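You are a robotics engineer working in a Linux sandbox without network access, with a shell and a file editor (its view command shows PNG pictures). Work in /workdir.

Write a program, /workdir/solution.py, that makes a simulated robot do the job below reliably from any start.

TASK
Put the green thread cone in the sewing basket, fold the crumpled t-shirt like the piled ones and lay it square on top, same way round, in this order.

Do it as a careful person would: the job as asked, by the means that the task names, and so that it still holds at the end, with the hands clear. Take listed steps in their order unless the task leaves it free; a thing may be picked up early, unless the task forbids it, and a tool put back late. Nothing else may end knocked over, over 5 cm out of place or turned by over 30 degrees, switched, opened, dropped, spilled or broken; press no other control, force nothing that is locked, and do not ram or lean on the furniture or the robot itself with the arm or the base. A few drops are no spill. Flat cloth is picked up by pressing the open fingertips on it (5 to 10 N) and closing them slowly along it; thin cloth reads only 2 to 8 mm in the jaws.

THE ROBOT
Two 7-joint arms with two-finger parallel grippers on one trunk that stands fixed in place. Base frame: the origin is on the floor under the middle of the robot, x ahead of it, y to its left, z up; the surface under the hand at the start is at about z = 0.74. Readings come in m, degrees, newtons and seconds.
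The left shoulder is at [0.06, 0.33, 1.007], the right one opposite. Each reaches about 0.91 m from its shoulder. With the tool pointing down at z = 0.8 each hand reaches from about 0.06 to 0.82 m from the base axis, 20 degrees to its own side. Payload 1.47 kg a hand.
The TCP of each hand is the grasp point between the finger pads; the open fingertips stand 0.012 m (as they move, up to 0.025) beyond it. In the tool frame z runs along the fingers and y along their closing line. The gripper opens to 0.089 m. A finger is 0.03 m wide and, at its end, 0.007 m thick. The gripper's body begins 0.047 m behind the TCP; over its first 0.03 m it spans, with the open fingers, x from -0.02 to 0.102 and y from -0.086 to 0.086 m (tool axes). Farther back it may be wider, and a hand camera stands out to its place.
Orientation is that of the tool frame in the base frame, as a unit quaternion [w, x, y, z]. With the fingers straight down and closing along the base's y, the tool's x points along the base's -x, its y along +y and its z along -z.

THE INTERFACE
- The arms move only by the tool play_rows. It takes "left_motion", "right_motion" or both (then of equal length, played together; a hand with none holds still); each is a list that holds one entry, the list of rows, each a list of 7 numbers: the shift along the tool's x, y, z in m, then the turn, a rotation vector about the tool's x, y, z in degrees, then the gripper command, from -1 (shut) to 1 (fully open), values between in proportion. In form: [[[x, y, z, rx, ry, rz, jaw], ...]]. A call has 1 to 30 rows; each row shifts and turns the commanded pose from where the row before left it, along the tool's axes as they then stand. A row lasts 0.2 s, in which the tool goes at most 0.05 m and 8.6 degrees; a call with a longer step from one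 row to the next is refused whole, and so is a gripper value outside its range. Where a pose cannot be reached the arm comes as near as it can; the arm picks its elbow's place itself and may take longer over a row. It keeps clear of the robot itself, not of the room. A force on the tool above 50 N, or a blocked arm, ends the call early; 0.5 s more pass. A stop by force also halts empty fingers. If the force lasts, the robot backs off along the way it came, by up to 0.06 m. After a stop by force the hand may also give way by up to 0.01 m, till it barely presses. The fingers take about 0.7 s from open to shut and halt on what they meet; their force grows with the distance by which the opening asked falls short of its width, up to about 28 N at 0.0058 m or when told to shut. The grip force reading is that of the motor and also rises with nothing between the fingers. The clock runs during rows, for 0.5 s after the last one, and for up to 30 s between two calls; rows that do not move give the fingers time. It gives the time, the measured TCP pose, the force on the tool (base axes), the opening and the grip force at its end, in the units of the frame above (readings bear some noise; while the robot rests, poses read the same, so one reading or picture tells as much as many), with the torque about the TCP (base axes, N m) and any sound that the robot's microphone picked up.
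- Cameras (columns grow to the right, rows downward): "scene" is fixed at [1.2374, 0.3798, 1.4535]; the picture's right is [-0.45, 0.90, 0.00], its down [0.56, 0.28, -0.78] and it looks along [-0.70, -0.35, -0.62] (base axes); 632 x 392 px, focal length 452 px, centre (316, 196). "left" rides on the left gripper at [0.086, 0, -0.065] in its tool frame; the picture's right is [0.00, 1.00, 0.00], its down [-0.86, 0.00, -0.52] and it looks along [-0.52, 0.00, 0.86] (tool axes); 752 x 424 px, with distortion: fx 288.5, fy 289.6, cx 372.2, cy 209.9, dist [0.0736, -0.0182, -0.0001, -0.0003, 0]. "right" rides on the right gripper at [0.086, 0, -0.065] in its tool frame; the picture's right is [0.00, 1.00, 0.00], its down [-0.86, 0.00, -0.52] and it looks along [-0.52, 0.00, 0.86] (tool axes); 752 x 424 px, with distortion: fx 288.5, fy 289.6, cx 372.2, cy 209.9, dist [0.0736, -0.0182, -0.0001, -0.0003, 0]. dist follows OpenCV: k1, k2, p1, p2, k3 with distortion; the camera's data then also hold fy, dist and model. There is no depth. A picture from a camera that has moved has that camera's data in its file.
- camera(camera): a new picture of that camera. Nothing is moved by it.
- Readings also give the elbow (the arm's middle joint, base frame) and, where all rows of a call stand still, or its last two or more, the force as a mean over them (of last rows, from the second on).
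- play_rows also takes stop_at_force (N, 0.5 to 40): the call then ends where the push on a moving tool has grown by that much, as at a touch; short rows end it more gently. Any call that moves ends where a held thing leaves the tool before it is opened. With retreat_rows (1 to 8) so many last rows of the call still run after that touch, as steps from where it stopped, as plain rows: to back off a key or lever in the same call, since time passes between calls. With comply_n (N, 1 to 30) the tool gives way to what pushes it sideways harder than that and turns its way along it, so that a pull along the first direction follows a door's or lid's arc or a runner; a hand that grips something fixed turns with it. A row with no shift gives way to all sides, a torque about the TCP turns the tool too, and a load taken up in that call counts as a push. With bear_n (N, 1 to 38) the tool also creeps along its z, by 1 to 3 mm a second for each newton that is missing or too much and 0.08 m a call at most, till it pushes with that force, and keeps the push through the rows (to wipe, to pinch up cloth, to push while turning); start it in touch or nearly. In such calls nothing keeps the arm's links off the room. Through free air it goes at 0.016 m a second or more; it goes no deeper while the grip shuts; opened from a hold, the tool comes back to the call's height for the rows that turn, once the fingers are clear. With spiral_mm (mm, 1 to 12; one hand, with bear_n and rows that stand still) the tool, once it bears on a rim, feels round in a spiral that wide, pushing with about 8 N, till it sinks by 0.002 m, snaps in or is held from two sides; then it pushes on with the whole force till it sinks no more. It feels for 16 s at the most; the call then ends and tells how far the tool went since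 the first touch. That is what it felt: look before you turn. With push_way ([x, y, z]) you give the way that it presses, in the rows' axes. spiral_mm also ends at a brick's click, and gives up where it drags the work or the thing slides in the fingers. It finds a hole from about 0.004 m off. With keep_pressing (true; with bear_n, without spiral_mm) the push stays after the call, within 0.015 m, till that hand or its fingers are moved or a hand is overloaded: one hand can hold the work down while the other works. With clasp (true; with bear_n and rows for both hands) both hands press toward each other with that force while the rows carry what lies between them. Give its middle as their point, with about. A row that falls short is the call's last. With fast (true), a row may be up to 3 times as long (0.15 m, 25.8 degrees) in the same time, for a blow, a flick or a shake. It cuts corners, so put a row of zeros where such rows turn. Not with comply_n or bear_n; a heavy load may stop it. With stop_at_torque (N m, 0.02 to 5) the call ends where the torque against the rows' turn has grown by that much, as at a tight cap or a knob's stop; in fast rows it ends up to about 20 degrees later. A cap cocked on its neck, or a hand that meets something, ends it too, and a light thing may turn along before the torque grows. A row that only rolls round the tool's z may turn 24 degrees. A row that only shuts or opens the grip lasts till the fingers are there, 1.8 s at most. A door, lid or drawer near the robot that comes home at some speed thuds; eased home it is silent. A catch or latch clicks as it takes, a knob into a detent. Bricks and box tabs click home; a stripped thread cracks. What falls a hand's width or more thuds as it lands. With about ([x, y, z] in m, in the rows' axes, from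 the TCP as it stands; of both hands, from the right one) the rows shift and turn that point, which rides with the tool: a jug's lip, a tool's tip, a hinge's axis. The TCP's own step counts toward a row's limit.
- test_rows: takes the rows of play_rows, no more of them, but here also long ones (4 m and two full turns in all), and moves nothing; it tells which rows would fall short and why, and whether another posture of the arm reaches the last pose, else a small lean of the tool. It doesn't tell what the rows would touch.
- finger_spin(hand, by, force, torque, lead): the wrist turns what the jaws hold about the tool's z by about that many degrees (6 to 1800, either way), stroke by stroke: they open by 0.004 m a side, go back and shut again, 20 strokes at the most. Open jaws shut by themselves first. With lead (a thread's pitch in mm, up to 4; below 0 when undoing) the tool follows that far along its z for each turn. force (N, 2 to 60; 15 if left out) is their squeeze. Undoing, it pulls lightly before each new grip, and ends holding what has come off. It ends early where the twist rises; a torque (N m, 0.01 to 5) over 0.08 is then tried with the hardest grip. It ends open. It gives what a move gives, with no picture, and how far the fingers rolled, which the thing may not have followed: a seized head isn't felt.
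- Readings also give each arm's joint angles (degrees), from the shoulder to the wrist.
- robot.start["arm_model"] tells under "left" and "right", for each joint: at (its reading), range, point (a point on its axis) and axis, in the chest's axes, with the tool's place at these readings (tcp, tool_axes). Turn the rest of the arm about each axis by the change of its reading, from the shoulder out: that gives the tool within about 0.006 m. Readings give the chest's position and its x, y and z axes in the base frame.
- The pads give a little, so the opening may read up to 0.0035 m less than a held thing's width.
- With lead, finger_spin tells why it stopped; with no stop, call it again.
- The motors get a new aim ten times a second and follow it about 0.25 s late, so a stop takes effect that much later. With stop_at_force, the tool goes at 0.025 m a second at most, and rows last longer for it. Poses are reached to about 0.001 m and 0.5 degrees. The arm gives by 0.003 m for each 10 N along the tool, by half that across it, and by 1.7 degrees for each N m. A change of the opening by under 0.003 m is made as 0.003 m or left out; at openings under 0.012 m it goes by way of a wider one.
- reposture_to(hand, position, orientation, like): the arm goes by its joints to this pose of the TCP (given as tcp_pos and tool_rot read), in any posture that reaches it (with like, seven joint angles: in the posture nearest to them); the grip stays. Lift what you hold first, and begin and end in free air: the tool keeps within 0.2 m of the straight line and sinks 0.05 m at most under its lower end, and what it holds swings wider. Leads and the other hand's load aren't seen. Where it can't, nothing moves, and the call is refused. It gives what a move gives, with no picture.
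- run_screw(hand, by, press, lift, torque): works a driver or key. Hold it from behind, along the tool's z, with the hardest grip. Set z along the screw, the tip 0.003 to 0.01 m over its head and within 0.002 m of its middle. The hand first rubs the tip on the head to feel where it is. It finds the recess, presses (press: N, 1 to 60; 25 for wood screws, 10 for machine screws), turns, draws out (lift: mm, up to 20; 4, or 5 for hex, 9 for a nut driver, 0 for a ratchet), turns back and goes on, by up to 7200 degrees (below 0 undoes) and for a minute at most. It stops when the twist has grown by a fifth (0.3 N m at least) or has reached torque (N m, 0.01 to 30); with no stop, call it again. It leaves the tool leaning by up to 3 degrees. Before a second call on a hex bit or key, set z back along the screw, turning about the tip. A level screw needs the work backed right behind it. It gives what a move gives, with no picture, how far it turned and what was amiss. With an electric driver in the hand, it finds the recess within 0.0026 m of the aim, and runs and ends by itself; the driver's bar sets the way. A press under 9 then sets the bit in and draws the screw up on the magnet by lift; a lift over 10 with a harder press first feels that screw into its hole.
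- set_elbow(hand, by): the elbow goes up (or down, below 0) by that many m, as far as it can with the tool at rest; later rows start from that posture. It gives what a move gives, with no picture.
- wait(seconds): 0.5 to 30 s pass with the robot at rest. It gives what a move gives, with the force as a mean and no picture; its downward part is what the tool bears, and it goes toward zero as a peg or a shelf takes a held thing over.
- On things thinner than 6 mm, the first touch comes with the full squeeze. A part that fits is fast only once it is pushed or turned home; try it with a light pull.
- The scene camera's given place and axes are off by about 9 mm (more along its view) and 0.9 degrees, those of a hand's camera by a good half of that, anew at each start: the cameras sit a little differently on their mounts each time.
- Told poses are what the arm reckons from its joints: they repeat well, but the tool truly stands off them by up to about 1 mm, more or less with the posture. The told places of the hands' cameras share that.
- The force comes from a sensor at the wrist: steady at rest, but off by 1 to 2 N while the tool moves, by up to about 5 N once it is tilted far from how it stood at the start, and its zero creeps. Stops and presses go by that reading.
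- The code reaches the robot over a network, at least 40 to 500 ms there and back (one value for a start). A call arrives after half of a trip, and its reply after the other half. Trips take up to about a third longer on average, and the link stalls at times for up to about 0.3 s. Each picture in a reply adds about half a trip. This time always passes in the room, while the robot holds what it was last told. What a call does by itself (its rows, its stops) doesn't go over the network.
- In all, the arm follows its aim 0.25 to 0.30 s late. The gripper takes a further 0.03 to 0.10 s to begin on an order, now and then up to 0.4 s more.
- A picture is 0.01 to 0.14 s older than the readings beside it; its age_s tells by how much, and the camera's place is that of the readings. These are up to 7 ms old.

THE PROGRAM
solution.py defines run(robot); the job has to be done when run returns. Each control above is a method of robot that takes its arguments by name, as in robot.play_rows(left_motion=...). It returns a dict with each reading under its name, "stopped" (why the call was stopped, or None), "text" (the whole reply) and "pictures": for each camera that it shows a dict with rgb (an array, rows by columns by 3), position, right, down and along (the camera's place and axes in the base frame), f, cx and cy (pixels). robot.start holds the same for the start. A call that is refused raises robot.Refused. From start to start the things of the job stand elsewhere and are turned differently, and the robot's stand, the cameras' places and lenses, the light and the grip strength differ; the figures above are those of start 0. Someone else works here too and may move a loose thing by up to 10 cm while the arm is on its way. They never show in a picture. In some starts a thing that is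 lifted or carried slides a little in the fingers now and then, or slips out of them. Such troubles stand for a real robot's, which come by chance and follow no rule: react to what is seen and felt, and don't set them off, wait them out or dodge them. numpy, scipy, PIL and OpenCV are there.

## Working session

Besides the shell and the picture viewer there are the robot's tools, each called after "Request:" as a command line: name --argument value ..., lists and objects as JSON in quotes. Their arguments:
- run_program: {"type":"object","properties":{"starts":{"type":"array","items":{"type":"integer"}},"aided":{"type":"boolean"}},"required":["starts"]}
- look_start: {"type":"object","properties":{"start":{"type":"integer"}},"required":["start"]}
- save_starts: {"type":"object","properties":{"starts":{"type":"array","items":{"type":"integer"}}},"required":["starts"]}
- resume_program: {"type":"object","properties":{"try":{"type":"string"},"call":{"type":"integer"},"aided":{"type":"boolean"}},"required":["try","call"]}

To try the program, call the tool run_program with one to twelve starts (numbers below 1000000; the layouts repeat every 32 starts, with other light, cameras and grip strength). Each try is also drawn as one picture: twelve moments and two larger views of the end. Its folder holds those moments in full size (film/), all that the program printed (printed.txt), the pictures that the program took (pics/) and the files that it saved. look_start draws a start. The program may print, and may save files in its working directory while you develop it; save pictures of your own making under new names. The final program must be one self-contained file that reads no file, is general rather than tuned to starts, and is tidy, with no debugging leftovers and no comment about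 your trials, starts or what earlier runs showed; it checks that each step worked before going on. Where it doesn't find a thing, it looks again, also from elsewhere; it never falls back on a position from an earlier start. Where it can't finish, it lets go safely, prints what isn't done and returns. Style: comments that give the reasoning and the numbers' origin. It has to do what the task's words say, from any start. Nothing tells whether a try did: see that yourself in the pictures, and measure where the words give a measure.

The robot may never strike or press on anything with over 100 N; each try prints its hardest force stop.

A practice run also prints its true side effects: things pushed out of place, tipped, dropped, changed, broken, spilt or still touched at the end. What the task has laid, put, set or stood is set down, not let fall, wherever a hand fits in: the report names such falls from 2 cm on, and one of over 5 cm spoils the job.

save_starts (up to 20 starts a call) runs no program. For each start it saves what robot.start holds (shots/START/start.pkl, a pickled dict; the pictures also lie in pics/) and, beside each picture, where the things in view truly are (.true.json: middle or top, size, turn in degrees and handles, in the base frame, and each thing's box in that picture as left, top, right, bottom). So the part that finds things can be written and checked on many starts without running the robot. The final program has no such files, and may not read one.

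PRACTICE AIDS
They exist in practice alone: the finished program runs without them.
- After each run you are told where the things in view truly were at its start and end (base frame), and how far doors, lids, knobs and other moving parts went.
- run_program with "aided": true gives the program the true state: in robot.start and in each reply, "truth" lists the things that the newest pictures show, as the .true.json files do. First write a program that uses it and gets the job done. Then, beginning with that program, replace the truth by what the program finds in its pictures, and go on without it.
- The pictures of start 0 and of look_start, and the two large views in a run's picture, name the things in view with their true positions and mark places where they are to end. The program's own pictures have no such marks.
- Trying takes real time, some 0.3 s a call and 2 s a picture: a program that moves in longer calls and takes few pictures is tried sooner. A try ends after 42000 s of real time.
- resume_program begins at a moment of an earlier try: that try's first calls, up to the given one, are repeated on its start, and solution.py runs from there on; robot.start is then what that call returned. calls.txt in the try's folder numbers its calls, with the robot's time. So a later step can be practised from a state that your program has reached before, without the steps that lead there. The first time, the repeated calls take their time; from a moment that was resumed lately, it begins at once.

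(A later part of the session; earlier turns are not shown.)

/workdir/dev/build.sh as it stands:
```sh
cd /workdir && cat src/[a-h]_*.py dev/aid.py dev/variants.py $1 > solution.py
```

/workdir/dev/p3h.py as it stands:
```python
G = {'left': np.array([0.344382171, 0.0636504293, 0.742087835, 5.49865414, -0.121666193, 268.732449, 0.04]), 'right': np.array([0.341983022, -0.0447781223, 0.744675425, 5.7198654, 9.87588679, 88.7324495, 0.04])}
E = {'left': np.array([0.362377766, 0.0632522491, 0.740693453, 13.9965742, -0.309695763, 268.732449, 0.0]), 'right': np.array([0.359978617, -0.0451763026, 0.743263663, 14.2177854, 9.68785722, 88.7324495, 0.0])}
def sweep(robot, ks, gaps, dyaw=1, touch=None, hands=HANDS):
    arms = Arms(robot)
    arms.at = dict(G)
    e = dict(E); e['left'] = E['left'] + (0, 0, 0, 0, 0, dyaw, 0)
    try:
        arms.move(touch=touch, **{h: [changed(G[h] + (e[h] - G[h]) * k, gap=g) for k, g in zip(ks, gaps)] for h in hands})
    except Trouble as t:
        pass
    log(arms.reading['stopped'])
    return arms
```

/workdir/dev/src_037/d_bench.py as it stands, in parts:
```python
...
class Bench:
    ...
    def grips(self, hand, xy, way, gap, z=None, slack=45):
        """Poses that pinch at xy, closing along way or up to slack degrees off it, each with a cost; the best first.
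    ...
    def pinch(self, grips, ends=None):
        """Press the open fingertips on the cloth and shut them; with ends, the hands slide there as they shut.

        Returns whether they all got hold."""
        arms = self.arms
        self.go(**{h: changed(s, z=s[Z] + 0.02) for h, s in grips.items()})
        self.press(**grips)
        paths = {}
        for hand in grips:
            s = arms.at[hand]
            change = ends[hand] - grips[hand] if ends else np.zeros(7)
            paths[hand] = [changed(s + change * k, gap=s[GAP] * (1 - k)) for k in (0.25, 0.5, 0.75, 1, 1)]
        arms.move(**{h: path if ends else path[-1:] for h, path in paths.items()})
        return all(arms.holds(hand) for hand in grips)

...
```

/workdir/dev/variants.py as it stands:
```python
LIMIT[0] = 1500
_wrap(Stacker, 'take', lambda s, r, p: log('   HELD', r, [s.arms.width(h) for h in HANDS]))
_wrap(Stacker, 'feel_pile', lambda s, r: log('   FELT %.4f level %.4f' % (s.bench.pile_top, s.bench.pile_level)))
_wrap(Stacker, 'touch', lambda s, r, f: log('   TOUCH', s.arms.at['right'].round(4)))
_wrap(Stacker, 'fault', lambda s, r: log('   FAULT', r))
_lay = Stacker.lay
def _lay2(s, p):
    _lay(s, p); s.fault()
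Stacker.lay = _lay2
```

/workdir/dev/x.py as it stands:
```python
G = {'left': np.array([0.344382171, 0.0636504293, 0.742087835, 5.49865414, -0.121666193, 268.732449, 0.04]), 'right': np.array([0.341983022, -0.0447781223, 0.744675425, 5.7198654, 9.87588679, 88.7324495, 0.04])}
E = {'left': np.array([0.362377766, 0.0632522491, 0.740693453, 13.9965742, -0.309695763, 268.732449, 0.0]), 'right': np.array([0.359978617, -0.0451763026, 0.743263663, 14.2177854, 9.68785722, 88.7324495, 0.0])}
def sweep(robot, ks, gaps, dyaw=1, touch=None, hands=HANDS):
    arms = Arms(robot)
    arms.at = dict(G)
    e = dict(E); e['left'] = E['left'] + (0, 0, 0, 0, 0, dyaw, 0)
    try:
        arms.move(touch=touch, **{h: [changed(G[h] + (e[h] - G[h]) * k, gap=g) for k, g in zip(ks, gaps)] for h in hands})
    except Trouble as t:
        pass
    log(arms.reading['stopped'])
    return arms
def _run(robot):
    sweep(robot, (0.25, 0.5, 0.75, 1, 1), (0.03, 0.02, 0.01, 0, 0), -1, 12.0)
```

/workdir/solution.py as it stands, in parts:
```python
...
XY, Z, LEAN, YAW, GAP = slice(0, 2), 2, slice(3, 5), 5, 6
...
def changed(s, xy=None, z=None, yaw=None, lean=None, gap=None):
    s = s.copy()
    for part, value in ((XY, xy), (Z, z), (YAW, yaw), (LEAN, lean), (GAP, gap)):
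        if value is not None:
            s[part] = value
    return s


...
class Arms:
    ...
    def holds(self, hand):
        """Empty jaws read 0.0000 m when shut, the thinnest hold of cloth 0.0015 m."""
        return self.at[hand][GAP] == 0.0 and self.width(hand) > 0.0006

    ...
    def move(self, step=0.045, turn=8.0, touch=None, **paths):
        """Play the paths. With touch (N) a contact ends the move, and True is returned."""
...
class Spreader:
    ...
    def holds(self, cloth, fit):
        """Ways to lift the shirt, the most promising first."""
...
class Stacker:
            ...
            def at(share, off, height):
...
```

Request:
resume_program --try "038_start432" --call 172

```text
start 432: the program ran to its end; ended at 302 s after 1 calls; force stops 0; side effects: tee shirt is still touched; picture: runs/048_start432/film.png
truly, at the start (base frame, m): green thread cone middle [0.245, -0.208, 0.783], turned -107.0 degrees; tee basket top [0.373, 0.369, 0.744], turned -104.0 degrees; yellow t-shirt middle [0.48, -0.08, 0.764], its own corners (two of the hem, then the upper outer ends) [[0.464, -0.053, 0.741], [0.459, -0.078, 0.741], [0.515, -0.121, 0.741], [0.397, -0.086, 0.747]], the middle of its top edge [0.538, -0.063, 0.75], 23% lying open; sewing basket middle [0.373, 0.369, 0.765], turned -104.0 degrees; folded yellow t-shirt middle [0.334, -0.401, 0.771], turned -92.0 degrees; folded yellow t-shirt middle [0.345, -0.412, 0.75], turned -94.0 degrees
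truly, at the end (base frame, m): green thread cone middle [0.381, 0.372, 0.787], turned -32.0 degrees; tee basket top [0.374, 0.369, 0.744], turned -104.0 degrees; yellow t-shirt middle [0.558, 0.004, 0.749], its own corners (two of the hem, then the upper outer ends) [[0.357, -0.05, 0.762], [0.359, 0.052, 0.761], [0.635, 0.051, 0.771], [0.649, -0.025, 0.764]], the middle of its top edge [0.755, 0.001, 0.742], 47% lying open; sewing basket middle [0.374, 0.369, 0.765], turned -104.0 degrees; folded yellow t-shirt middle [0.334, -0.401, 0.771], turned -92.0 degrees; folded yellow t-shirt middle [0.345, -0.412, 0.75], turned -94.0 degrees
```

```bash
cd /workdir; cat > dev/p3.py <<'E'
def _run(robot):
    sweep(robot, (0.25, 0.5, 0.75, 1, 1), (0.03, 0.02, 0.01, 0, 0), -1, 12.0)
E
cat dev/p3h.py dev/p3.py > dev/x.py; sh dev/build.sh dev/x.py
```

```text
(no output)
```

Request:
resume_program --try "038_start432" --call 172

```text
start 432: the program ran to its end; ended at 300 s after 1 calls; force stops 0; side effects: tee shirt is still touched; picture: runs/049_start432/film.png
truly, at the start (base frame, m): green thread cone middle [0.245, -0.208, 0.783], turned -107.0 degrees; tee basket top [0.373, 0.369, 0.744], turned -104.0 degrees; yellow t-shirt middle [0.48, -0.08, 0.764], its own corners (two of the hem, then the upper outer ends) [[0.464, -0.053, 0.741], [0.459, -0.078, 0.741], [0.515, -0.121, 0.741], [0.397, -0.086, 0.747]], the middle of its top edge [0.538, -0.063, 0.75], 23% lying open; sewing basket middle [0.373, 0.369, 0.765], turned -104.0 degrees; folded yellow t-shirt middle [0.334, -0.401, 0.771], turned -92.0 degrees; folded yellow t-shirt middle [0.345, -0.412, 0.75], turned -94.0 degrees
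truly, at the end (base frame, m): green thread cone middle [0.381, 0.372, 0.787], turned -32.0 degrees; tee basket top [0.374, 0.369, 0.744], turned -104.0 degrees; yellow t-shirt middle [0.553, 0.005, 0.748], its own corners (two of the hem, then the upper outer ends) [[0.344, -0.047, 0.762], [0.35, 0.051, 0.762], [0.633, 0.052, 0.771], [0.646, -0.024, 0.764]], the middle of its top edge [0.752, 0.002, 0.742], 48% lying open; sewing basket middle [0.374, 0.369, 0.765], turned -104.0 degrees; folded yellow t-shirt middle [0.334, -0.401, 0.771], turned -92.0 degrees; folded yellow t-shirt middle [0.345, -0.412, 0.75], turned -94.0 degrees
```

```bash
cd /workdir; cp dev/solution_038.py solution.py; cut -c1-220 runs/04[789]_start432/log.txt
```

```text
layout 14
1 play sweep:2156 t=301.9 r=28 l[0.356 0.062 0.768] F[-1.5 -0.5  7.3] w0.0043 j[  8  10  32 149 -50  18 175] r[ 0.354 -0.048  0.77 ] F[-0.9 -0.1  3.8] w0.0035 j[ 62   8 -19 156 -10   0 145]
None
layout 14
1 play sweep:2156 t=301.9 r=47 l[0.356 0.062 0.768] F[-1.5  0.3  7.5] w0.0043 j[  5  10  35 149 -52  18 175] r[ 0.354 -0.048  0.77 ] F[-0.8  0.   3.5] w0.0035 j[ 63   8 -20 156 -12   0 147]
None
layout 14
1 play sweep:2156 t=300.3 r=15 l[0.348 0.063 0.769] F[1.2 0.  2.7] w0.0107 j[ -4  10  45 148 -38  21 163] r[ 0.344 -0.048  0.77 ] F[0.2 0.  0.6] w0.0084 j[ 46   7   0 154   8   7 130] 
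   !! stopped in row 3 (left hand): the force on the tool changed by as much as was asked; the commanded pose now lies on the row's line, as far along as the tool got
stopped in row 3 (left hand): the force on the tool changed by as much as was asked; the commanded pose now lies on the row's line, as far along as the tool got
```

```bash
cd /workdir; cmp solution.py dev/solution_038.py && echo same; grep -n "pinch" src/*.py | cut -c1-170
```

```text
same
src/c_shirt.py:48:        self.held = xy + 0.014 * inward       # half a finger's width in: the middle of a pinch on it
src/d_bench.py:121:        """Poses that pinch at xy, closing along way or up to slack degrees off it, each with a cost; the best first.
src/d_bench.py:182:    def pinch(self, grips, ends=None):
src/d_bench.py:197:    def pinch_edge(self, paths):
src/d_bench.py:199:        if self.pinch({h: path[0] for h, path in paths.items()}, {h: path[1] for h, path in paths.items()}):
src/f_spread.py:42:        if not bench.pinch({hand: grip}):
src/f_spread.py:76:        # A pinch keeps its bend when the cloth turns over under it, so the hem is only taken where it lies near.
src/f_spread.py:115:        if not self.bench.pinch({hand: path[0] for hand, path in paths.items()}):
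src/f_spread.py:167:        half = min(half, (0.72 - near) / 2)              # either hand can pinch as far out as x = 0.72 m
src/g_fold.py:19:        """Paths, with their costs, that pinch an edge at start and carry it over a crease to the goal."""
src/g_fold.py:25:            pinch = [opened, shut]
src/g_fold.py:29:                pinch = [changed(s, lean=s[LEAN] + tip * inward) for s, tip in ((opened, 5.5), (shut, 14.0))]
src/g_fold.py:30:                pinch = [changed(s, z=bench.table + finger_drop(s) + up) for s, up in zip(pinch, (-0.0005, -0.001))]
src/g_fold.py:38:                # Let go, the pinched edge stands up; the finger behind it strokes it down.
src/g_fold.py:46:                    options.append((cost + 25 - lean + 1.5 * straight + 600 * cramped, pinch + path))
src/g_fold.py:56:        if not bench.pinch_edge(paths):
src/g_fold.py:87:        # The last pinch has left the hem's corner gathered; in the fold it comes out to its full width again.
src/h_stack.py:225:        # Where the pinch is to come down. On the pile the crease rolls up tighter, and the shirt is 0.02 m shorter.
src/h_stack.py:233:        # that it is not dragged on, and ends with the pinch just resting on the pile.
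src/h_stack.py:238:        # Let go, the pinched end stands up; the fingers behind it stroke it down, barely touching the rest.
src/h_stack.py:346:        # Its collar is where it is loosest, so that is where a pinch holds best.
src/h_stack.py:353:            if bench.pinch({"right": grips[0][1]}):
```

```bash
cd /workdir; cat src/h_*.py
```

```text
# -------------------------------------------------------------------- piling

# Squeezed, the folded shirt is about 0.01 m thick; a hold on its upper leaf alone reads under 0.004 m in the jaws.
BOTH_LEAVES, ONE_LEAF = 0.0095, 0.004


def bite_on(packet):
    """How far in from the collar's end the folded shirt is taken: the jaws' opening, or 0.028 m over the hem."""
    return np.clip(2 * packet.length - LENGTH + 0.028, OPEN - 0.001, 0.108)


def swung(frame, shift, turn, share=1.0):
    """A frame part of the way along the circular arc that shifts and turns it by so much."""
    half = np.radians(turn) / 2
    length = np.sin(share * half) / np.sin(half) if abs(turn) > 0.1 else share
    chord = length * Frame((0, 0), turn * (share - 1) / 2).turned(shift)
    return Frame(frame.origin + chord, frame.angle + share * turn)


class Stacker:
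    """Lays the folded shirt on the pile, face up.

    That takes both hands, for in one it hangs in pleats. Where the left arm does not reach the pile, the pile
    is slid nearer first and back to its place afterwards."""

    def __init__(self, bench):
        self.bench, self.arms = bench, bench.arms
        self.home = None                  # the pile's own place, while it is away from it
        self.loaded = False               # whether the shirt has been put on it

    def see_pile(self):
        bench = self.bench
        if not any(bench.see_pile(bench.look("right", bench.pile.centre, distance)) for distance in (0.45, 0.6, 0.7)):
            raise Trouble("the pile is not to be seen")

    # ---- sliding the pile

    def push_path(self, goal):
        """Hand poses that push the pile toward a frame (None if there are none), and the frame that they take it to.

        Two fingertips side by side steer it like a barrow, as long as the line of the push runs between them."""
        bench, pile = self.bench, self.bench.pile
        start, shift = pile.frame, goal.origin - pile.centre
        length = np.linalg.norm(shift)
        turn = np.clip(wrap(goal.angle - start.angle), -180 * length, 180 * length)
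        way = heading(shift) - turn / 2 - start.angle
        faces = sorted((0, 90, 180, 270), key=lambda face: abs(wrap(way - face)))[:2]
        for face, gap in itertools.product(faces, (0.075, 0.045)):
            slant = np.clip(wrap(way - face), -25, 25)       # within the fingers' friction
            push = direction(start.angle + face + slant + turn / 2)
            push *= push @ shift
            depth = (pile.width if face % 180 else pile.length) / 2
            # To turn it, the push passes its middle by its radius of gyration (0.08 m) squared over the arc's radius.
            aside = -depth * np.tan(np.radians(slant)) - 0.08 ** 2 * np.radians(turn) / max(length, 0.01)

            def at(share, off, height):
                frame = swung(start, push, turn, share)
                frame = Frame(frame.origin, frame.angle + face)
                xy = frame.place((-depth - 0.016 - off, np.clip(aside, -0.04, 0.04)))
                plain = 180.0 + heading(pile.centre - SHOULDER["right"][:2])
                yaw = plain + wrap(start.angle + face - plain) + share * turn
                s = within_reach("right", pose(xy, bench.table + height, yaw, 15 * frame.up, gap))
                return changed(s, z=s[Z] + finger_drop(s) - 0.002)

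            path = [at(0, 0.025, 0.1), at(0, 0.025, 0.0), *(at(k, 0, 0.0) for k in np.linspace(0, 1, 7)),
                    at(1, 0.02, 0.003), at(1, 0.03, 0.12)]
            # Both fingertips have to be low enough for the lowest shirt, and must not lean over the top one.
            if (np.linalg.norm(push) > 0.01
                    and all(0.19 < span("right", s) < 0.635 and yaw_strain("right", s) < 155 for s in path)
                    and max(finger_drop(s) for s in path[1:-1]) < 0.018
                    and min(s[LEAN] @ direction(s[YAW]) for s in path[1:-1]) > -10):
                return path, swung(start, push, turn)
        return None, start

    def slide(self, goal):
        bench, arms = self.bench, self.arms
        path, end = self.push_path(goal)
        if path is None:
            raise Trouble("the pile can't be pushed that way")
        bench.go_alone("right", path[0])
        arms.move(step=0.02, right=[changed(path[1], z=path[1][Z] + 0.06)])
        if arms.move(touch=6.0, right=[path[1]]) and arms.at["right"][Z] > path[1][Z] + 0.012:
            raise Trouble("the fingers met something beside the pile")
        arms.move(step=0.012, turn=3.0, right=path[2:-2])
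        bench.pile = bench.pile.moved(end)
        arms.move(step=0.025, right=path[-2:])

    def awkwardness(self, frame):
        """How ill the hands would get at a pile: stretched to its far corners, or crowded over its near ones."""
        far = np.array([dist(frame.place((0.07, SIDE[h] * 0.07)), SHOULDER[h][:2]) for h in HANDS])
        near = [self.held(frame, -0.13, self.bench.pile_top + height, 0.07) for height in (0.1, 0.2)]
        room = min(gap_between(*(arm_balls(h, poses[h]) for h in HANDS)) for poses in near)
        # 0.8 m from its shoulder a hand leans by 35 degrees. Nearer than x = 0.28 m the left arm crosses the trunk.
        return (3.0 * np.maximum(far - 0.8, 0.0).sum() + 10.0 * max(0.0, 0.01 - room)
                + 1.5 * max(0.0, 0.28 - near[0]["left"][0]))

    def places(self):
        """Where the pile and, beside it, the folded shirt had best lie."""
        bench, pile, options = self.bench, self.bench.pile, []
        x = max(bench.edge + 0.18, 0.57)

        def beside(outline):
            """The y of an outline's points abreast of the shirt."""
            points = sampled(outline, 0.02)[0]
            return points[abs(points[:, 0] - x) < 0.16, 1]

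        basket = beside(bench.basket).min(initial=0.4)
        pushes = itertools.product(np.arange(0.0, 0.35, 0.02), range(-20, 21, 10), range(-150, 151, 50))
        for length, slant, bend in pushes:
            turn = bend * length
            frame = swung(pile.frame, length * direction(pile.frame.angle + 90 + slant + turn / 2), turn)
            outline = pile.moved(frame).outline
            # Turning, the shirt sweeps a circle of 0.15 m.
            low, high = beside(outline).max(initial=-0.4) + 0.155, basket - 0.155
            y = np.clip(0.0, low, high) if low < high else (low + high) / 2
            cost = (self.awkwardness(frame) + 0.06 * (length > 0) + 0.5 * length + 0.0007 * (abs(slant) + abs(turn))
                    + 0.0007 * abs(frame.angle) + 4 * max(0.0, low - high) + 0.5 * abs(y))
            if length == 0 or outline[:, 0].min() > bench.edge + 0.01:
                options.append((cost, length, frame, np.array([x, y])))
        return next((frame, spot) for _, length, frame, spot in sorted(options, key=lambda option: option[0])
                    if length == 0 or dist(self.push_path(frame)[1].origin, frame.origin) < 0.01)

    def on_pile(self, rgb):
        """The outline, in a map, of the pile with what lies on it."""
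        found = patches(rgb, YELLOW, 0.02)
        if not found:
            raise Trouble("the pile is not to be seen")
        return min(found, key=lambda outline: dist(middle(outline), self.bench.pile.centre))

    def is_home(self, within, degrees):
        pile = self.bench.pile
        return self.home is None or (dist(pile.centre, self.home.origin) < within
                                     and abs(wrap(pile.frame.angle - self.home.angle)) < degrees)

    def put_back(self):
        """Slide the pile back to where it was found: to within half of the 0.05 m and 30 degrees that are allowed."""
        bench = self.bench
        for _ in range(4):
            if self.is_home(0.022, 15) or self.push_path(self.home)[0] is None:
                break
            # How the shirt lies on the pile is measured first; from it the pile's place is known afterwards.
            before = self.stack_frame()
            on_pile = bench.pile.frame.local(before.origin), before.angle - bench.pile.frame.angle
            try:
                self.slide(self.home)
            except Trouble:
                bench.let_go()
            after = self.stack_frame()
            angle = after.angle - on_pile[1]
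            bench.pile = bench.pile.moved(Frame(after.origin - Frame((0, 0), angle).turned(on_pile[0]), angle))
        if not self.is_home(0.04, 25):
            raise Trouble("the pile is not back in its place")

    def stack_frame(self):
        bench, angle = self.bench, self.bench.pile.frame.angle
        # The outline is that of the rounded edges, at about half of the folded shirt's height.
        rgb = bench.look("right", bench.pile.centre, 0.5).map(bench.pile_top + 0.012)
        centre, way, _, _ = box_around(self.on_pile(rgb))
        return Frame(centre, angle + wrap(4 * (heading(way) - angle)) / 4)

    # ---- the shirt

    def spin(self, packet, spot):
        """Turn the folded shirt about on the table, under two fingertips, so that its crease faces away."""
        bench, arms = self.bench, self.arms
        # Facing a little to the left of straight out, it leaves the right wrist some turn to spare.
        goal = Frame(spot, heading(spot - (0.1, -0.06)))
        turn = wrap(goal.angle - packet.frame.angle) + 180.0
        centre = packet.frame.place((packet.length / 2 - 0.01, 0))
        # Both fingertips bear only if the hand stands upright, here and at the goal.
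        upright = [pose(xy, bench.table, 180.0) for xy in (centre, spot)]
        hand = min(("right", "left"), key=lambda h: max(SPAN_MAX, *(span(h, s) for s in upright)))
        s = within_reach(hand, pose(centre, bench.table + 0.07, 180.0, gap=OPEN))
        s[YAW] += azimuth(hand, s) - turn / 2
        bench.go_alone(hand, s)
        arms.move(**{hand: [changed(s, z=bench.table + 0.025)]})
        if not arms.move(touch=4.0, **{hand: [changed(s, z=bench.table - 0.02)]}):
            raise Trouble("the fingers did not meet the folded shirt")
        s = arms.at[hand]
        arms.move(turn=6.0, step=0.02, **{hand: [changed(s, yaw=s[YAW] + turn, xy=goal.place((0.01, 0)), lean=(0, 0))]})
        arms.move(**{hand: [changed(arms.at[hand], z=bench.table + 0.1)]})
        return Frame(goal.place((packet.length / 2, 0)), goal.angle + 180.0)

    def held(self, frame, along, height, half, lean=0.0, gap=0.0):
        """Poses for both hands either side of a frame, closing along it, their lowest corners at a height.

        Both cameras point to the right, and the hands lean apart a little to make room for the left one."""
        found = {}
        for hand in HANDS:
            s = within_reach(hand, pose(frame.place((along, SIDE[hand] * half)), height, frame.angle + 90.0,
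                                        lean * frame.up - 6 * SIDE[hand] * frame.left, gap))
            found[hand] = changed(s, z=height + finger_drop(s) - tip_retreat(gap))
        return found

    def take(self, packet):
        """Pinch both corners of the open end through both leaves, and lift them. Returns whether that worked.

        The far finger pins them. The hand tips so that the near one stays on the table as it sweeps in: if that
        is as little as 0.003 m up, it passes over the thin shoulder seam."""
        bench, arms = self.bench, self.arms
        end = Frame(packet.frame.place((packet.length, 0)), packet.frame.angle + 180.0)
        half, bite = max(packet.width / 2 - 0.019, 0.07), bite_on(packet)
        sweep = [self.held(end, bite - gap / 2, bench.table - 0.0015, half,
                           min(np.degrees(np.arcsin(BOTH_LEAVES / (gap + 0.007))), 14.0), gap)
                 for gap in np.linspace(OPEN - 0.001, 0.012, 10)]
        bench.go(**{h: changed(s, z=s[Z] + 0.04) for h, s in sweep[0].items()})
        bench.press(**sweep[0])
        shut = {h: changed(s, z=s[Z] + 0.002, gap=0.0) for h, s in sweep[-1].items()}
        bench.through(*sweep[1:], shut, step=0.007)
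        bench.through(self.held(end, bite + 0.015, bench.table + 0.07, half, 12.0), step=0.02)
        if min(arms.width(hand) for hand in HANDS) > ONE_LEAF:
            return True
        bench.through({h: changed(s, z=s[Z] + 0.008) for h, s in shut.items()}, step=0.02)
        bench.release(*HANDS)
        return False

    def lay(self, packet):
        """Lift the shirt till it hangs, crease down, and turn it over on to the pile, from the near end on."""
        bench, arms, pile = self.bench, self.arms, self.bench.pile
        left, right = (arms.at[hand][XY] for hand in HANDS)
        here, half = Frame((left + right) / 2, heading(left - right) - 90.0), dist(left, right) / 2
        drop, top = packet.length - bite_on(packet), bench.pile_top
        # Where the pinch is to come down. On the pile the crease rolls up tighter, and the shirt is 0.02 m shorter.
        last = (packet.length - 0.02) / 2 - bite_on(packet)
        crease, high = last - drop, top + drop + 0.025
        bench.through(self.held(here, 0.05, bench.table + 0.15, half, 5.0), self.held(here, 0.1, high, half),
                      self.held(pile.frame, crease - 0.025, high, half), step=0.03)
        if min(arms.width(hand) for hand in HANDS) < ONE_LEAF:
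            raise Trouble("the shirt slipped out of a hand")
        # The crease is drawn over the pile's near edge, which keeps the shirt taut. The arc is a little flat, so
        # that it is not dragged on, and ends with the pinch just resting on the pile.
        self.loaded = True
        bench.through(*(self.held(pile.frame, crease + drop * np.sin(np.radians(swing)),
                                  top + 0.018 + 0.84 * drop * np.cos(np.radians(swing)), half, -swing / 6)
                        for swing in (0, 25, 50, 70, 90)), step=0.02)
        # Let go, the pinched end stands up; the fingers behind it stroke it down, barely touching the rest.
        with suppress(Trouble):
            bench.through(*(self.held(pile.frame, last + on, top + height, half, lean, 0.035) for on, height, lean in
                            ((0.011, 0.018, -10), (0.011, 0.018, -10), (0.04, 0.012, 8), (0.06, 0.012, 8))), step=0.01)
        bench.release(*HANDS)

    def touch(self, s):
        """Lower the right hand from a pose over the pile till it bears lightly. Returns by how much it sank."""
        bench, arms = self.bench, self.arms
        bench.go_alone("right", s)
        if not arms.move(touch=3.0, right=[changed(s, z=bench.pile_top - 0.02)]):
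            raise Trouble("the fingers did not meet the pile")
        return s[Z] - arms.at["right"][Z]

    def feel_pile(self):
        """The strokes that follow have to clear the pile by a few mm, and the camera's height is not that good."""
        bench, frame = self.bench, self.bench.pile.frame
        yaw = yaws_closing_along("right", frame.origin, frame.up)[0]
        s = within_reach("right", pose(frame.origin, bench.pile_top + 0.03, yaw, gap=0.012))
        bench.pile_top = s[Z] - self.touch(s) - finger_drop(s)

    def smooth(self, aside, slant):
        """Stroke the collar's end flat, on either side of the neck, from the middle of the pile on.

        As the jaws open, one fingertip stays put and holds the shirt, so the other can't drag it off the pile.
        For that it has to bear the load: the hand tips till the moving one is a few mm higher."""
        bench, pile = self.bench, self.bench.pile
        for side in (1, -1):
            frame = Frame(pile.frame.place((0.003, aside * side)), pile.frame.angle + slant * side)
            yaw = yaws_closing_along("right", frame.origin, frame.up)[0]
            path = []
            for gap, higher in np.linspace((0.025, 0.005), (OPEN, 0.002), 12):
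                lean = np.degrees(np.arcsin(higher / (gap + 0.007))) * frame.up
                s = within_reach("right", pose(frame.origin, bench.pile_top + 0.04, yaw, lean, gap))
                _, closing, down = axes(s).T
                s[:3] += closing * np.sign(closing[:2] @ frame.up) * (gap / 2 + 0.007) + down * tip_retreat(gap)
                path.append(s)
            # The arm gives by 0.003 m for 10 N, so 0.002 m past the first touch makes a firm press.
            sunk = self.touch(path[0]) + 0.002
            path = [changed(s, z=s[Z] - sunk) for s in path]
            self.arms.move(right=[path[0], *path])

    def fault(self):
        """What is amiss with the shirt on the pile, or None."""
        bench, pile, frame = self.bench, self.bench.pile, self.bench.pile.frame
        views = [bench.look("right", frame.place((0.02, 0)) + (0, y), 0.47) for y in (0.1, 0.0, -0.1)]
        heights, rgb = relief(views, pile.centre, np.arange(bench.table - 0.004, bench.pile_level + 0.08, 0.002))
        outline = self.on_pile(rgb)
        dot = mark_on(rgb, outline, RED, 15)
        if dot is None or unit(dot - words_on(rgb, outline)) @ frame.up < 0.8:
            return "the shirt is not the same way round as the pile"
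        # Edges that lie within the pile's don't show, but the print tells where they are; they may be 0.025 m off.
        # Edge on edge, this shirt's print lies 0.01 m nearer to the collar's end than the pile's.
        if abs(frame.local(dot) - frame.local(pile.dot) - (0.01, 0.0)).max() > 0.02:
            return "the shirt does not lie square on the pile"
        # Edges and size may be 0.025 m over the pile's, which reads 0.003 to 0.005 m small at each edge.
        local, half = frame.local(outline), np.array([pile.length, pile.width]) / 2
        (collar, left), (crease, right) = local.max(0) - half, -local.min(0) - half
        if collar > 0.026 or max(crease, left, right) > 0.021 or left + right > 0.03:
            return "the shirt stands out over the pile"
        # Smooth, it is about 0.035 m thick, and thinner at the collar; a pleat or a curled end adds 0.01 m or more.
        # In each zone a small share may be thicker, for the views are mismatched here and there.
        thickness = (heights - bench.pile_level) * morph(filled(outline), cv2.MORPH_ERODE, 0.004)
        for along, length, thickest, share in ((0.0, pile.length - 0.03, 0.045, 0.05), (0.065, 0.06, 0.043, 0.05),
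                                               (0.09, 0.06, 0.04, 0.025)):
            zone = filled(rectangle(frame.place((along, 0)), frame.up, length, pile.width - 0.04))
            if (thickness[zone] > thickest).mean() > share:
                return "the shirt does not lie smooth"
        return None

    def fetch_pile(self, place):
        """Bring the pile to about where both hands reach it."""
        bench = self.bench
        for _ in range(3):
            if dist(place.origin, bench.pile.centre) > 0.015:
                self.home = self.home or bench.pile.frame
                self.slide(place)
            self.see_pile()
            if self.awkwardness(bench.pile.frame) < self.awkwardness(place) + 0.2:
                return
        raise Trouble("the pile could not be brought within reach of both hands")

    def run(self, packet):
        bench = self.bench
        # Where the shirt lies against the pile, the two are not told apart; the pile is seen again once it has room.
        bench.see_pile(bench.look("right", bench.pile.centre, 0.45))
        place, spot = self.places()
        frame = self.spin(packet, spot)
        self.fetch_pile(place)
        self.feel_pile()
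        for _ in range(3):
            packet = bench.look_at_packet(frame)
            if self.take(packet):
                break
        else:
            raise Trouble("the hands got no hold of the folded shirt")
        self.lay(packet)
        for aside, slant in ((0.035, 20), (0.06, 0), (0.04, 0)):
            with suppress(Trouble):
                self.smooth(aside, slant)
            fault = self.fault()
            if fault is None:
                return
        raise Trouble(fault)

    def take_off(self):
        """Lift a badly laid shirt off the pile, and let it down in a heap on the free side of the table."""
        bench, arms = self.bench, self.arms
        # Its collar is where it is loosest, so that is where a pinch holds best.
        for along in (0.06, 0.0, -0.06):
            frame = bench.pile.frame
            grips = bench.grips("right", frame.place((along, 0)), frame.up, 0.05, bench.pile_top, 90)
            if not grips:
                continue
            bench.go_alone("right", bench.raised("right", grips[0][1]))
            if bench.pinch({"right": grips[0][1]}):
                x, y = bench.hem_line() + 0.17, (bench.pile.outline[:, 1].max() + bench.basket[:, 1].min()) / 2
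                path = [changed(arms.at["right"], z=bench.table + 0.3), pose((x, y), bench.table + 0.5, 180.0, (20, 0)),
                        pose((x, y), bench.table + 0.06, 180.0)]
                arms.move(right=[within_reach("right", s) for s in path])
            bench.release("right")
            if bench.cloth_in(bench.look("right", bench.centre, 0.64)):
                self.loaded = False
                return
        raise Trouble("the shirt could not be taken off the pile again")


# ------------------------------------------------------------------- the job

def pile_shirt(bench, stacker):
    """Spread, fold and pile the shirt; when a step goes wrong, begin again."""
    for rounds_left in reversed(range(4)):
        try:
            if stacker.loaded:
                stacker.take_off()
            stacker.put_back()
            return stacker.run(Folder(bench, Spreader(bench).run()).run())
        except Trouble:
            if not rounds_left or bench.arms.time > LAST_ROUND:
                raise
            bench.let_go()


def run(robot):
    bench = Bench(robot)
    stacker = Stacker(bench)
    to_do = ["put the cone in the basket", "fold the shirt and lay it on the pile"]
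    try:
        bench.survey()
        ConeJob(bench).run()
        del to_do[0]
        pile_shirt(bench, stacker)
    except Trouble as trouble:
        print("Not done: %s (%s)." % ("; ".join(to_do), trouble))
        bench.let_go()
    try:
        stacker.put_back()
    except Trouble as trouble:
        print("Not done: slide the pile back (%s)." % trouble)
    bench.let_go()
```

```bash
cd /workdir; python3 - <<'E'
p='src/d_bench.py'
s=open(p).read()
old=s[s.index("        paths = {}\n        for hand in grips:\n            s = arms.at[hand]\n            change = ends"):s.index("        return all(arms.holds(hand) for hand in grips)")]
new='''        at = {hand: arms.at[hand] for hand in grips}
        if ends:
            # Drawn fast over several layers, a fingertip jolts. So the jaws shut by 0.004 m a row, about the least
            # that they do, and at three times the force of a firm press the pinch is given up.
            arms.move(touch=30.0, **{h: [changed(s + (ends[h] - grips[h]) * k, gap=s[GAP] * (1 - k))
                                         for k in (*np.linspace(0.1, 1, 10), 1)] for h, s in at.items()})
        else:
            arms.move(**{h: [changed(s, gap=0.0)] for h, s in at.items()})
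'''
s=s.replace(old,new)
open(p,'w').write(s)
E
sed -n 180,205p src/d_bench.py; sh dev/build.sh; timeout 550 python3 dev/mock.py 3 line,sleeves,flatup,inline,sleeves,flat,half,strip,packet,none 2>&1 | tail -8; cat src/[a-h]_*.py > solution.py; awk 'length>120' solution.py | wc -l; diff solution.py dev/solution_038.py
```

```text
            del goals[max(goals, key=lambda h: arms.force(h)[2])]

    def pinch(self, grips, ends=None):
        """Press the open fingertips on the cloth and shut them; with ends, the hands slide there as they shut.

        Returns whether they all got hold."""
        arms = self.arms
        self.go(**{h: changed(s, z=s[Z] + 0.02) for h, s in grips.items()})
        self.press(**grips)
        at = {hand: arms.at[hand] for hand in grips}
        if ends:
            # Drawn fast over several layers, a fingertip jolts. So the jaws shut by 0.004 m a row, about the least
            # that they do, and at three times the force of a firm press the pinch is given up.
            arms.move(touch=30.0, **{h: [changed(s + (ends[h] - grips[h]) * k, gap=s[GAP] * (1 - k))
                                         for k in (*np.linspace(0.1, 1, 10), 1)] for h, s in at.items()})
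        else:
            arms.move(**{h: [changed(s, gap=0.0)] for h, s in at.items()})
        return all(arms.holds(hand) for hand in grips)

    def pinch_edge(self, paths):
        """Pinch with both hands by the first two poses of their paths. After a miss, let go and return False."""
        if self.pinch({h: path[0] for h, path in paths.items()}, {h: path[1] for h, path in paths.items()}):
            return True
        self.release(*HANDS)
        return False

  6.3000e-02] move
table right [ 5.1900e-01 -7.5000e-02  7.4200e-01  8.0430e+00  7.1410e+00  9.7693e+01
  5.4000e-02] move
arms 0.006 move through
arms 0.006 move through
arms 0.006 move through
Not done: fold the shirt and lay it on the pile (the shirt could not be taken off the pile again).
3 edge 0.29 y0 0.01 ([0.34, -0.0], 0.0) none time 606 calls 361 ['the shirt does not lie smooth run pile_shirt run', 'the shirt could not be taken off the pile again take_off pile_shirt run', 'the shirt could not be taken off the pile again take_off pile_shirt run', 'the shirt could not be taken off the pile again take_off pile_shirt run']
0
955,962c955,960
<         at = {hand: arms.at[hand] for hand in grips}
<         if ends:
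<             # Drawn fast over several layers, a fingertip jolts. So the jaws shut by 0.004 m a row, about the least
<             # that they do, and at three times the force of a firm press the pinch is given up.
<             arms.move(touch=30.0, **{h: [changed(s + (ends[h] - grips[h]) * k, gap=s[GAP] * (1 - k))
<                                          for k in (*np.linspace(0.1, 1, 10), 1)] for h, s in at.items()})
<         else:
<             arms.move(**{h: [changed(s, gap=0.0)] for h, s in at.items()})
---
>         paths = {}
>         for hand in grips:
>             s = arms.at[hand]
>             change = ends[hand] - grips[hand] if ends else np.zeros(7)
>             paths[hand] = [changed(s + change * k, gap=s[GAP] * (1 - k)) for k in (0.25, 0.5, 0.75, 1, 1)]
>         arms.move(**{h: path if ends else path[-1:] for h, path in paths.items()})
```

```bash
cd /workdir; cat src/[a-h]_*.py > solution.py; python3 -m pyflakes solution.py 2>&1 | head; python3 -c "import ast;ast.parse(open('solution.py').read())"; cp solution.py dev/solution_050.py; grep -c "log(" solution.py; tail -3 solution.py
```

```text
python3.13: No module named pyflakes
1
    except Trouble as trouble:
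        print("Not done: slide the pile back (%s)." % trouble)
    bench.let_go()
```

Request:
run_program --starts '[448,449,450,451,453,455,456,457,459,464,465,475]'

```text
start 448: the program ran to its end; ended at 466 s after 254 calls; force stops 0; side effects: none; picture: runs/050_start448/film.png
truly, at the start (base frame, m): green thread cone middle [0.522, -0.333, 0.783], turned -23.0 degrees; tee basket top [0.62, 0.317, 0.744], turned -110.0 degrees; yellow t-shirt middle [0.658, -0.097, 0.764], its own corners (two of the hem, then the upper outer ends) [[0.654, -0.067, 0.741], [0.64, -0.088, 0.741], [0.677, -0.148, 0.741], [0.579, -0.073, 0.747]], the middle of its top edge [0.719, -0.103, 0.75], 24% lying open; sewing basket middle [0.62, 0.317, 0.765], turned -110.0 degrees
truly, at the end (base frame, m): green thread cone middle [0.621, 0.322, 0.787], turned 37.0 degrees; tee basket top [0.621, 0.317, 0.744], turned -110.0 degrees; yellow t-shirt middle [0.723, -0.445, 0.794], its own corners (two of the hem, then the upper outer ends) [[0.803, -0.443, 0.794], [0.8, -0.521, 0.786], [0.727, -0.469, 0.79], [0.769, -0.374, 0.787]], the middle of its top edge [0.817, -0.487, 0.783], 27% lying open; sewing basket middle [0.621, 0.317, 0.765], turned -110.0 degrees; folded yellow t-shirt middle [0.722, -0.446, 0.771], turned -110.0 degrees; folded yellow t-shirt middle [0.732, -0.448, 0.75], turned -110.0 degrees

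start 449: the program ran to its end; ended at 469 s after 235 calls; force stops 0; side effects: none; picture: runs/050_start449/film.png
truly, at the start (base frame, m): green thread cone middle [0.283, -0.217, 0.783], turned 83.0 degrees; tee basket top [0.506, 0.405, 0.744], turned -62.0 degrees; yellow t-shirt middle [0.514, 0.039, 0.764], its own corners (two of the hem, then the upper outer ends) [[0.497, 0.065, 0.741], [0.494, 0.039, 0.741], [0.553, 0.001, 0.741], [0.433, 0.026, 0.747]], the middle of its top edge [0.571, 0.061, 0.75], 23% lying open; sewing basket middle [0.506, 0.405, 0.765], turned -62.0 degrees; folded yellow t-shirt middle [0.466, -0.429, 0.771], turned -68.0 degrees; folded yellow t-shirt middle [0.479, -0.431, 0.75], turned -70.0 degrees
truly, at the end (base frame, m): green thread cone middle [0.51, 0.415, 0.787], turned 159.0 degrees; tee basket top [0.507, 0.405, 0.744], turned -62.0 degrees; yellow t-shirt middle [0.447, -0.431, 0.795], its own corners (two of the hem, then the upper outer ends) [[0.522, -0.373, 0.789], [0.532, -0.447, 0.791], [0.453, -0.444, 0.789], [0.458, -0.377, 0.79]], the middle of its top edge [0.548, -0.398, 0.783], 26% lying open; folded yellow t-shirt middle [0.466, -0.428, 0.771], turned -68.0 degrees; sewing basket middle [0.507, 0.405, 0.765], turned -62.0 degrees; folded yellow t-shirt middle [0.479, -0.431, 0.75], turned -70.0 degrees

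start 450: the program ran to its end; ended at 480 s after 254 calls; force stops 0; side effects: none; picture: runs/050_start450/film.png
truly, at the start (base frame, m): green thread cone middle [0.435, 0.011, 0.783], turned -67.0 degrees; tee basket top [0.699, 0.488, 0.744], turned -102.0 degrees; yellow t-shirt middle [0.592, 0.036, 0.764], its own corners (two of the hem, then the upper outer ends) [[0.597, 0.066, 0.741], [0.577, 0.05, 0.741], [0.593, -0.019, 0.741], [0.524, 0.083, 0.747]], the middle of its top edge [0.647, 0.011, 0.75], 23% lying open; folded yellow t-shirt middle [0.597, -0.295, 0.771], turned -107.0 degrees; folded yellow t-shirt middle [0.604, -0.305, 0.75], turned -110.0 degrees; sewing basket middle [0.699, 0.488, 0.765], turned -102.0 degrees
truly, at the end (base frame, m): green thread cone middle [0.699, 0.492, 0.787], turned -7.0 degrees; yellow t-shirt middle [0.586, -0.28, 0.795], its own corners (two of the hem, then the upper outer ends) [[0.692, -0.28, 0.792], [0.651, -0.328, 0.788], [0.565, -0.32, 0.794], [0.627, -0.256, 0.791]], the middle of its top edge [0.684, -0.316, 0.784], 26% lying open; folded yellow t-shirt middle [0.592, -0.288, 0.771], turned -110.0 degrees; folded yellow t-shirt middle [0.599, -0.294, 0.75], turned -111.0 degrees; sewing basket middle [0.7, 0.488, 0.765], turned -102.0 degrees

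start 451: the program ran to its end; ended at 879 s after 449 calls; force stops 0; side effects: none; picture: runs/050_start451/film.png
truly, at the start (base frame, m): green thread cone middle [0.373, -0.266, 0.783], turned 61.0 degrees; tee basket top [0.499, 0.402, 0.744], turned -120.0 degrees; yellow t-shirt middle [0.598, -0.012, 0.764], its own corners (two of the hem, then the upper outer ends) [[0.586, 0.017, 0.741], [0.577, -0.007, 0.741], [0.628, -0.057, 0.741], [0.515, -0.007, 0.747]], the middle of its top edge [0.658, -0.003, 0.75], 23% lying open; sewing basket middle [0.499, 0.402, 0.765], turned -120.0 degrees; folded yellow t-shirt middle [0.671, -0.396, 0.771], turned -100.0 degrees; folded yellow t-shirt middle [0.68, -0.41, 0.75], turned -102.0 degrees
truly, at the end (base frame, m): green thread cone middle [0.497, 0.408, 0.787], turned 136.0 degrees; tee basket top [0.5, 0.402, 0.744], turned -120.0 degrees; yellow t-shirt middle [0.656, -0.385, 0.794], its own corners (two of the hem, then the upper outer ends) [[0.747, -0.35, 0.79], [0.747, -0.443, 0.794], [0.654, -0.352, 0.798], [0.686, -0.355, 0.789]], the middle of its top edge [0.762, -0.418, 0.79], 27% lying open; sewing basket middle [0.5, 0.402, 0.765], turned -120.0 degrees; folded yellow t-shirt middle [0.66, -0.389, 0.771], turned -103.0 degrees; folded yellow t-shirt middle [0.669, -0.398, 0.75], turned -104.0 degrees

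start 453: the program ran to its end; ended at 488 s after 240 calls; force stops 0; side effects: none; picture: runs/050_start453/film.png
truly, at the start (base frame, m): green thread cone middle [0.412, -0.253, 0.783], turned 180.0 degrees; tee basket top [0.455, 0.342, 0.744], turned -65.0 degrees; yellow t-shirt middle [0.528, -0.05, 0.764], its own corners (two of the hem, then the upper outer ends) [[0.524, -0.02, 0.741], [0.51, -0.041, 0.741], [0.547, -0.101, 0.741], [0.449, -0.026, 0.747]], the middle of its top edge [0.589, -0.056, 0.75], 23% lying open; sewing basket middle [0.455, 0.342, 0.765], turned -65.0 degrees; folded yellow t-shirt middle [0.506, -0.44, 0.771], turned -67.0 degrees; folded yellow t-shirt middle [0.519, -0.443, 0.75], turned -70.0 degrees
truly, at the end (base frame, m): green thread cone middle [0.452, 0.342, 0.787], turned -120.0 degrees; tee basket top [0.456, 0.342, 0.744], turned -65.0 degrees; yellow t-shirt middle [0.496, -0.431, 0.796], its own corners (two of the hem, then the upper outer ends) [[0.569, -0.371, 0.797], [0.584, -0.454, 0.792], [0.505, -0.451, 0.797], [0.501, -0.381, 0.796]], the middle of its top edge [0.598, -0.403, 0.789], 25% lying open; folded yellow t-shirt middle [0.5, -0.435, 0.771], turned -70.0 degrees; sewing basket middle [0.456, 0.342, 0.765], turned -65.0 degrees; folded yellow t-shirt middle [0.513, -0.433, 0.75], turned -72.0 degrees

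start 455: the program ran to its end; ended at 1005 s after 490 calls; force stops 0; side effects: none; picture: runs/050_start455/film.png
truly, at the start (base frame, m): green thread cone middle [0.243, -0.265, 0.783], turned 101.0 degrees; tee basket top [0.41, 0.446, 0.744], turned -81.0 degrees; yellow t-shirt middle [0.511, 0.043, 0.764], its own corners (two of the hem, then the upper outer ends) [[0.502, 0.072, 0.741], [0.491, 0.049, 0.741], [0.536, -0.005, 0.741], [0.429, 0.055, 0.747]], the middle of its top edge [0.571, 0.046, 0.75], 23% lying open; sewing basket middle [0.41, 0.446, 0.765], turned -81.0 degrees; folded yellow t-shirt middle [0.462, -0.333, 0.771], turned -77.0 degrees; folded yellow t-shirt middle [0.476, -0.331, 0.75], turned -79.0 degrees
truly, at the end (base frame, m): green thread cone middle [0.41, 0.441, 0.787], turned -173.0 degrees; tee basket top [0.411, 0.447, 0.744], turned -81.0 degrees; yellow t-shirt middle [0.47, -0.341, 0.794], its own corners (two of the hem, then the upper outer ends) [[0.541, -0.276, 0.791], [0.57, -0.34, 0.797], [0.506, -0.379, 0.791], [0.51, -0.32, 0.798]], the middle of its top edge [0.569, -0.299, 0.783], 28% lying open; sewing basket middle [0.411, 0.447, 0.765], turned -81.0 degrees

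start 456: the program ran to its end; ended at 488 s after 278 calls; force stops 0; side effects: none; picture: runs/050_start456/film.png
truly, at the start (base frame, m): green thread cone middle [0.384, -0.019, 0.783], turned 119.0 degrees; tee basket top [0.527, 0.509, 0.744], turned -74.0 degrees; yellow t-shirt middle [0.551, 0.07, 0.764], its own corners (two of the hem, then the upper outer ends) [[0.553, 0.101, 0.741], [0.535, 0.083, 0.741], [0.557, 0.016, 0.741], [0.479, 0.111, 0.747]], the middle of its top edge [0.608, 0.051, 0.75], 24% lying open; sewing basket middle [0.527, 0.509, 0.765], turned -74.0 degrees; folded yellow t-shirt middle [0.554, -0.288, 0.771], turned -68.0 degrees; folded yellow t-shirt middle [0.566, -0.291, 0.75], turned -70.0 degrees
truly, at the end (base frame, m): green thread cone middle [0.532, 0.506, 0.787], turned -166.0 degrees; tee basket top [0.527, 0.509, 0.744], turned -74.0 degrees; yellow t-shirt middle [0.548, -0.292, 0.794], its own corners (two of the hem, then the upper outer ends) [[0.613, -0.208, 0.791], [0.653, -0.291, 0.794], [0.593, -0.323, 0.793], [0.56, -0.248, 0.789]], the middle of its top edge [0.641, -0.248, 0.799], 25% lying open; folded yellow t-shirt middle [0.554, -0.288, 0.771], turned -68.0 degrees; sewing basket middle [0.527, 0.509, 0.765], turned -74.0 degrees; folded yellow t-shirt middle [0.566, -0.291, 0.75], turned -70.0 degrees

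start 457: the program ran to its end; ended at 453 s after 239 calls; force stops 0; side effects: none; picture: runs/050_start457/film.png
truly, at the start (base frame, m): green thread cone middle [0.279, -0.181, 0.783], turned 167.0 degrees; tee basket top [0.461, 0.391, 0.744], turned -84.0 degrees; yellow t-shirt middle [0.484, -0.048, 0.764], its own corners (two of the hem, then the upper outer ends) [[0.467, -0.022, 0.741], [0.463, -0.047, 0.741], [0.523, -0.086, 0.741], [0.403, -0.06, 0.747]], the middle of its top edge [0.541, -0.027, 0.75], 24% lying open; sewing basket middle [0.461, 0.391, 0.765], turned -84.0 degrees; folded yellow t-shirt middle [0.372, -0.43, 0.771], turned -55.0 degrees; folded yellow t-shirt middle [0.384, -0.434, 0.75], turned -58.0 degrees
truly, at the end (base frame, m): green thread cone middle [0.464, 0.394, 0.787], turned -118.0 degrees; tee basket top [0.462, 0.391, 0.744], turned -84.0 degrees; yellow t-shirt middle [0.365, -0.427, 0.793], its own corners (two of the hem, then the upper outer ends) [[0.428, -0.355, 0.789], [0.461, -0.435, 0.792], [0.402, -0.466, 0.79], [0.411, -0.438, 0.789]], the middle of its top edge [0.466, -0.389, 0.783], 29% lying open; folded yellow t-shirt middle [0.374, -0.424, 0.771], turned -60.0 degrees; sewing basket middle [0.462, 0.391, 0.765], turned -84.0 degrees; folded yellow t-shirt middle [0.384, -0.422, 0.75], turned -64.0 degrees

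start 459: the program ran to its end; ended at 498 s after 256 calls; force stops 0; side effects: none; picture: runs/050_start459/film.png
truly, at the start (base frame, m): green thread cone middle [0.265, -0.045, 0.783], turned 114.0 degrees; tee basket top [0.469, 0.485, 0.744], turned -56.0 degrees; yellow t-shirt middle [0.449, 0.109, 0.764], its own corners (two of the hem, then the upper outer ends) [[0.432, 0.135, 0.741], [0.429, 0.109, 0.741], [0.489, 0.072, 0.741], [0.368, 0.095, 0.747]], the middle of its top edge [0.506, 0.131, 0.75], 23% lying open; sewing basket middle [0.469, 0.485, 0.765], turned -56.0 degrees; folded yellow t-shirt middle [0.45, -0.304, 0.771], turned -112.0 degrees; folded yellow t-shirt middle [0.455, -0.311, 0.75], turned -114.0 degrees
truly, at the end (base frame, m): green thread cone middle [0.47, 0.477, 0.787], turned -172.0 degrees; tee basket top [0.469, 0.485, 0.744], turned -56.0 degrees; yellow t-shirt middle [0.435, -0.298, 0.794], its own corners (two of the hem, then the upper outer ends) [[0.537, -0.294, 0.789], [0.501, -0.371, 0.791], [0.433, -0.358, 0.795], [0.441, -0.277, 0.786]], the middle of its top edge [0.534, -0.346, 0.793], 28% lying open; folded yellow t-shirt middle [0.45, -0.304, 0.771], turned -112.0 degrees; sewing basket middle [0.469, 0.485, 0.765], turned -56.0 degrees

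start 464: the program ran to its end; ended at 922 s after 481 calls; force stops 0; side effects: none; picture: runs/050_start464/film.png
truly, at the start (base frame, m): green thread cone middle [0.245, -0.208, 0.783], turned -107.0 degrees; tee basket top [0.373, 0.369, 0.744], turned -104.0 degrees; yellow t-shirt middle [0.48, -0.08, 0.764], its own corners (two of the hem, then the upper outer ends) [[0.464, -0.053, 0.741], [0.459, -0.078, 0.741], [0.515, -0.121, 0.741], [0.397, -0.086, 0.747]], the middle of its top edge [0.538, -0.063, 0.75], 23% lying open; folded yellow t-shirt middle [0.334, -0.401, 0.771], turned -92.0 degrees; sewing basket middle [0.373, 0.369, 0.765], turned -104.0 degrees; folded yellow t-shirt middle [0.345, -0.412, 0.75], turned -94.0 degrees
truly, at the end (base frame, m): green thread cone middle [0.373, 0.372, 0.787], turned -32.0 degrees; tee basket top [0.374, 0.369, 0.744], turned -104.0 degrees; yellow t-shirt middle [0.331, -0.397, 0.794], its own corners (two of the hem, then the upper outer ends) [[0.417, -0.368, 0.795], [0.404, -0.444, 0.793], [0.351, -0.441, 0.793], [0.357, -0.346, 0.791]], the middle of its top edge [0.443, -0.398, 0.783], 28% lying open; folded yellow t-shirt middle [0.335, -0.401, 0.771], turned -92.0 degrees; sewing basket middle [0.374, 0.369, 0.765], turned -104.0 degrees; folded yellow t-shirt middle [0.344, -0.412, 0.75], turned -94.0 degrees

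start 465: the program ran to its end; ended at 1212 s after 534 calls; force stops 0; side effects: none; picture: runs/050_start465/film.png
truly, at the start (base frame, m): green thread cone middle [0.328, -0.261, 0.783], turned 31.0 degrees; tee basket top [0.437, 0.449, 0.744], turned -110.0 degrees; yellow t-shirt middle [0.501, 0.02, 0.764], its own corners (two of the hem, then the upper outer ends) [[0.484, 0.046, 0.741], [0.481, 0.02, 0.741], [0.54, -0.018, 0.741], [0.42, 0.007, 0.747]], the middle of its top edge [0.558, 0.042, 0.75], 23% lying open; sewing basket middle [0.437, 0.449, 0.765], turned -110.0 degrees; folded yellow t-shirt middle [0.552, -0.363, 0.771], turned -96.0 degrees
truly, at the end (base frame, m): green thread cone middle [0.443, 0.444, 0.787], turned 123.0 degrees; tee basket top [0.438, 0.449, 0.744], turned -110.0 degrees; yellow t-shirt middle [0.531, -0.351, 0.795], its own corners (two of the hem, then the upper outer ends) [[0.622, -0.318, 0.793], [0.618, -0.409, 0.791], [0.536, -0.386, 0.795], [0.544, -0.36, 0.787]], the middle of its top edge [0.632, -0.375, 0.786], 26% lying open; sewing basket middle [0.438, 0.449, 0.765], turned -110.0 degrees; folded yellow t-shirt middle [0.55, -0.359, 0.771], turned -99.0 degrees; folded yellow t-shirt middle [0.56, -0.37, 0.75], turned -100.0 degrees

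start 475: the program ran to its end; ended at 430 s after 230 calls; force stops 0; side effects: none; picture: runs/050_start475/film.png
truly, at the start (base frame, m): green thread cone middle [0.314, -0.194, 0.783], turned 140.0 degrees; tee basket top [0.45, 0.546, 0.744], turned -90.0 degrees; yellow t-shirt middle [0.504, 0.079, 0.764], its own corners (two of the hem, then the upper outer ends) [[0.501, 0.109, 0.741], [0.486, 0.089, 0.741], [0.52, 0.027, 0.741], [0.426, 0.106, 0.747]], the middle of its top edge [0.564, 0.07, 0.75], 23% lying open; folded yellow t-shirt middle [0.535, -0.22, 0.771], turned -87.0 degrees; folded yellow t-shirt middle [0.547, -0.226, 0.75], turned -90.0 degrees; sewing basket middle [0.45, 0.546, 0.765], turned -90.0 degrees
truly, at the end (base frame, m): green thread cone middle [0.457, 0.539, 0.787], turned -129.0 degrees; tee basket top [0.451, 0.547, 0.744], turned -90.0 degrees; yellow t-shirt middle [0.533, -0.224, 0.794], its own corners (two of the hem, then the upper outer ends) [[0.617, -0.179, 0.789], [0.623, -0.261, 0.792], [0.564, -0.27, 0.799], [0.555, -0.178, 0.795]], the middle of its top edge [0.637, -0.221, 0.789], 27% lying open; sewing basket middle [0.451, 0.547, 0.765], turned -90.0 degrees; folded yellow t-shirt middle [0.538, -0.22, 0.771], turned -86.0 degrees; folded yellow t-shirt middle [0.551, -0.225, 0.75], turned -89.0 degrees
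```

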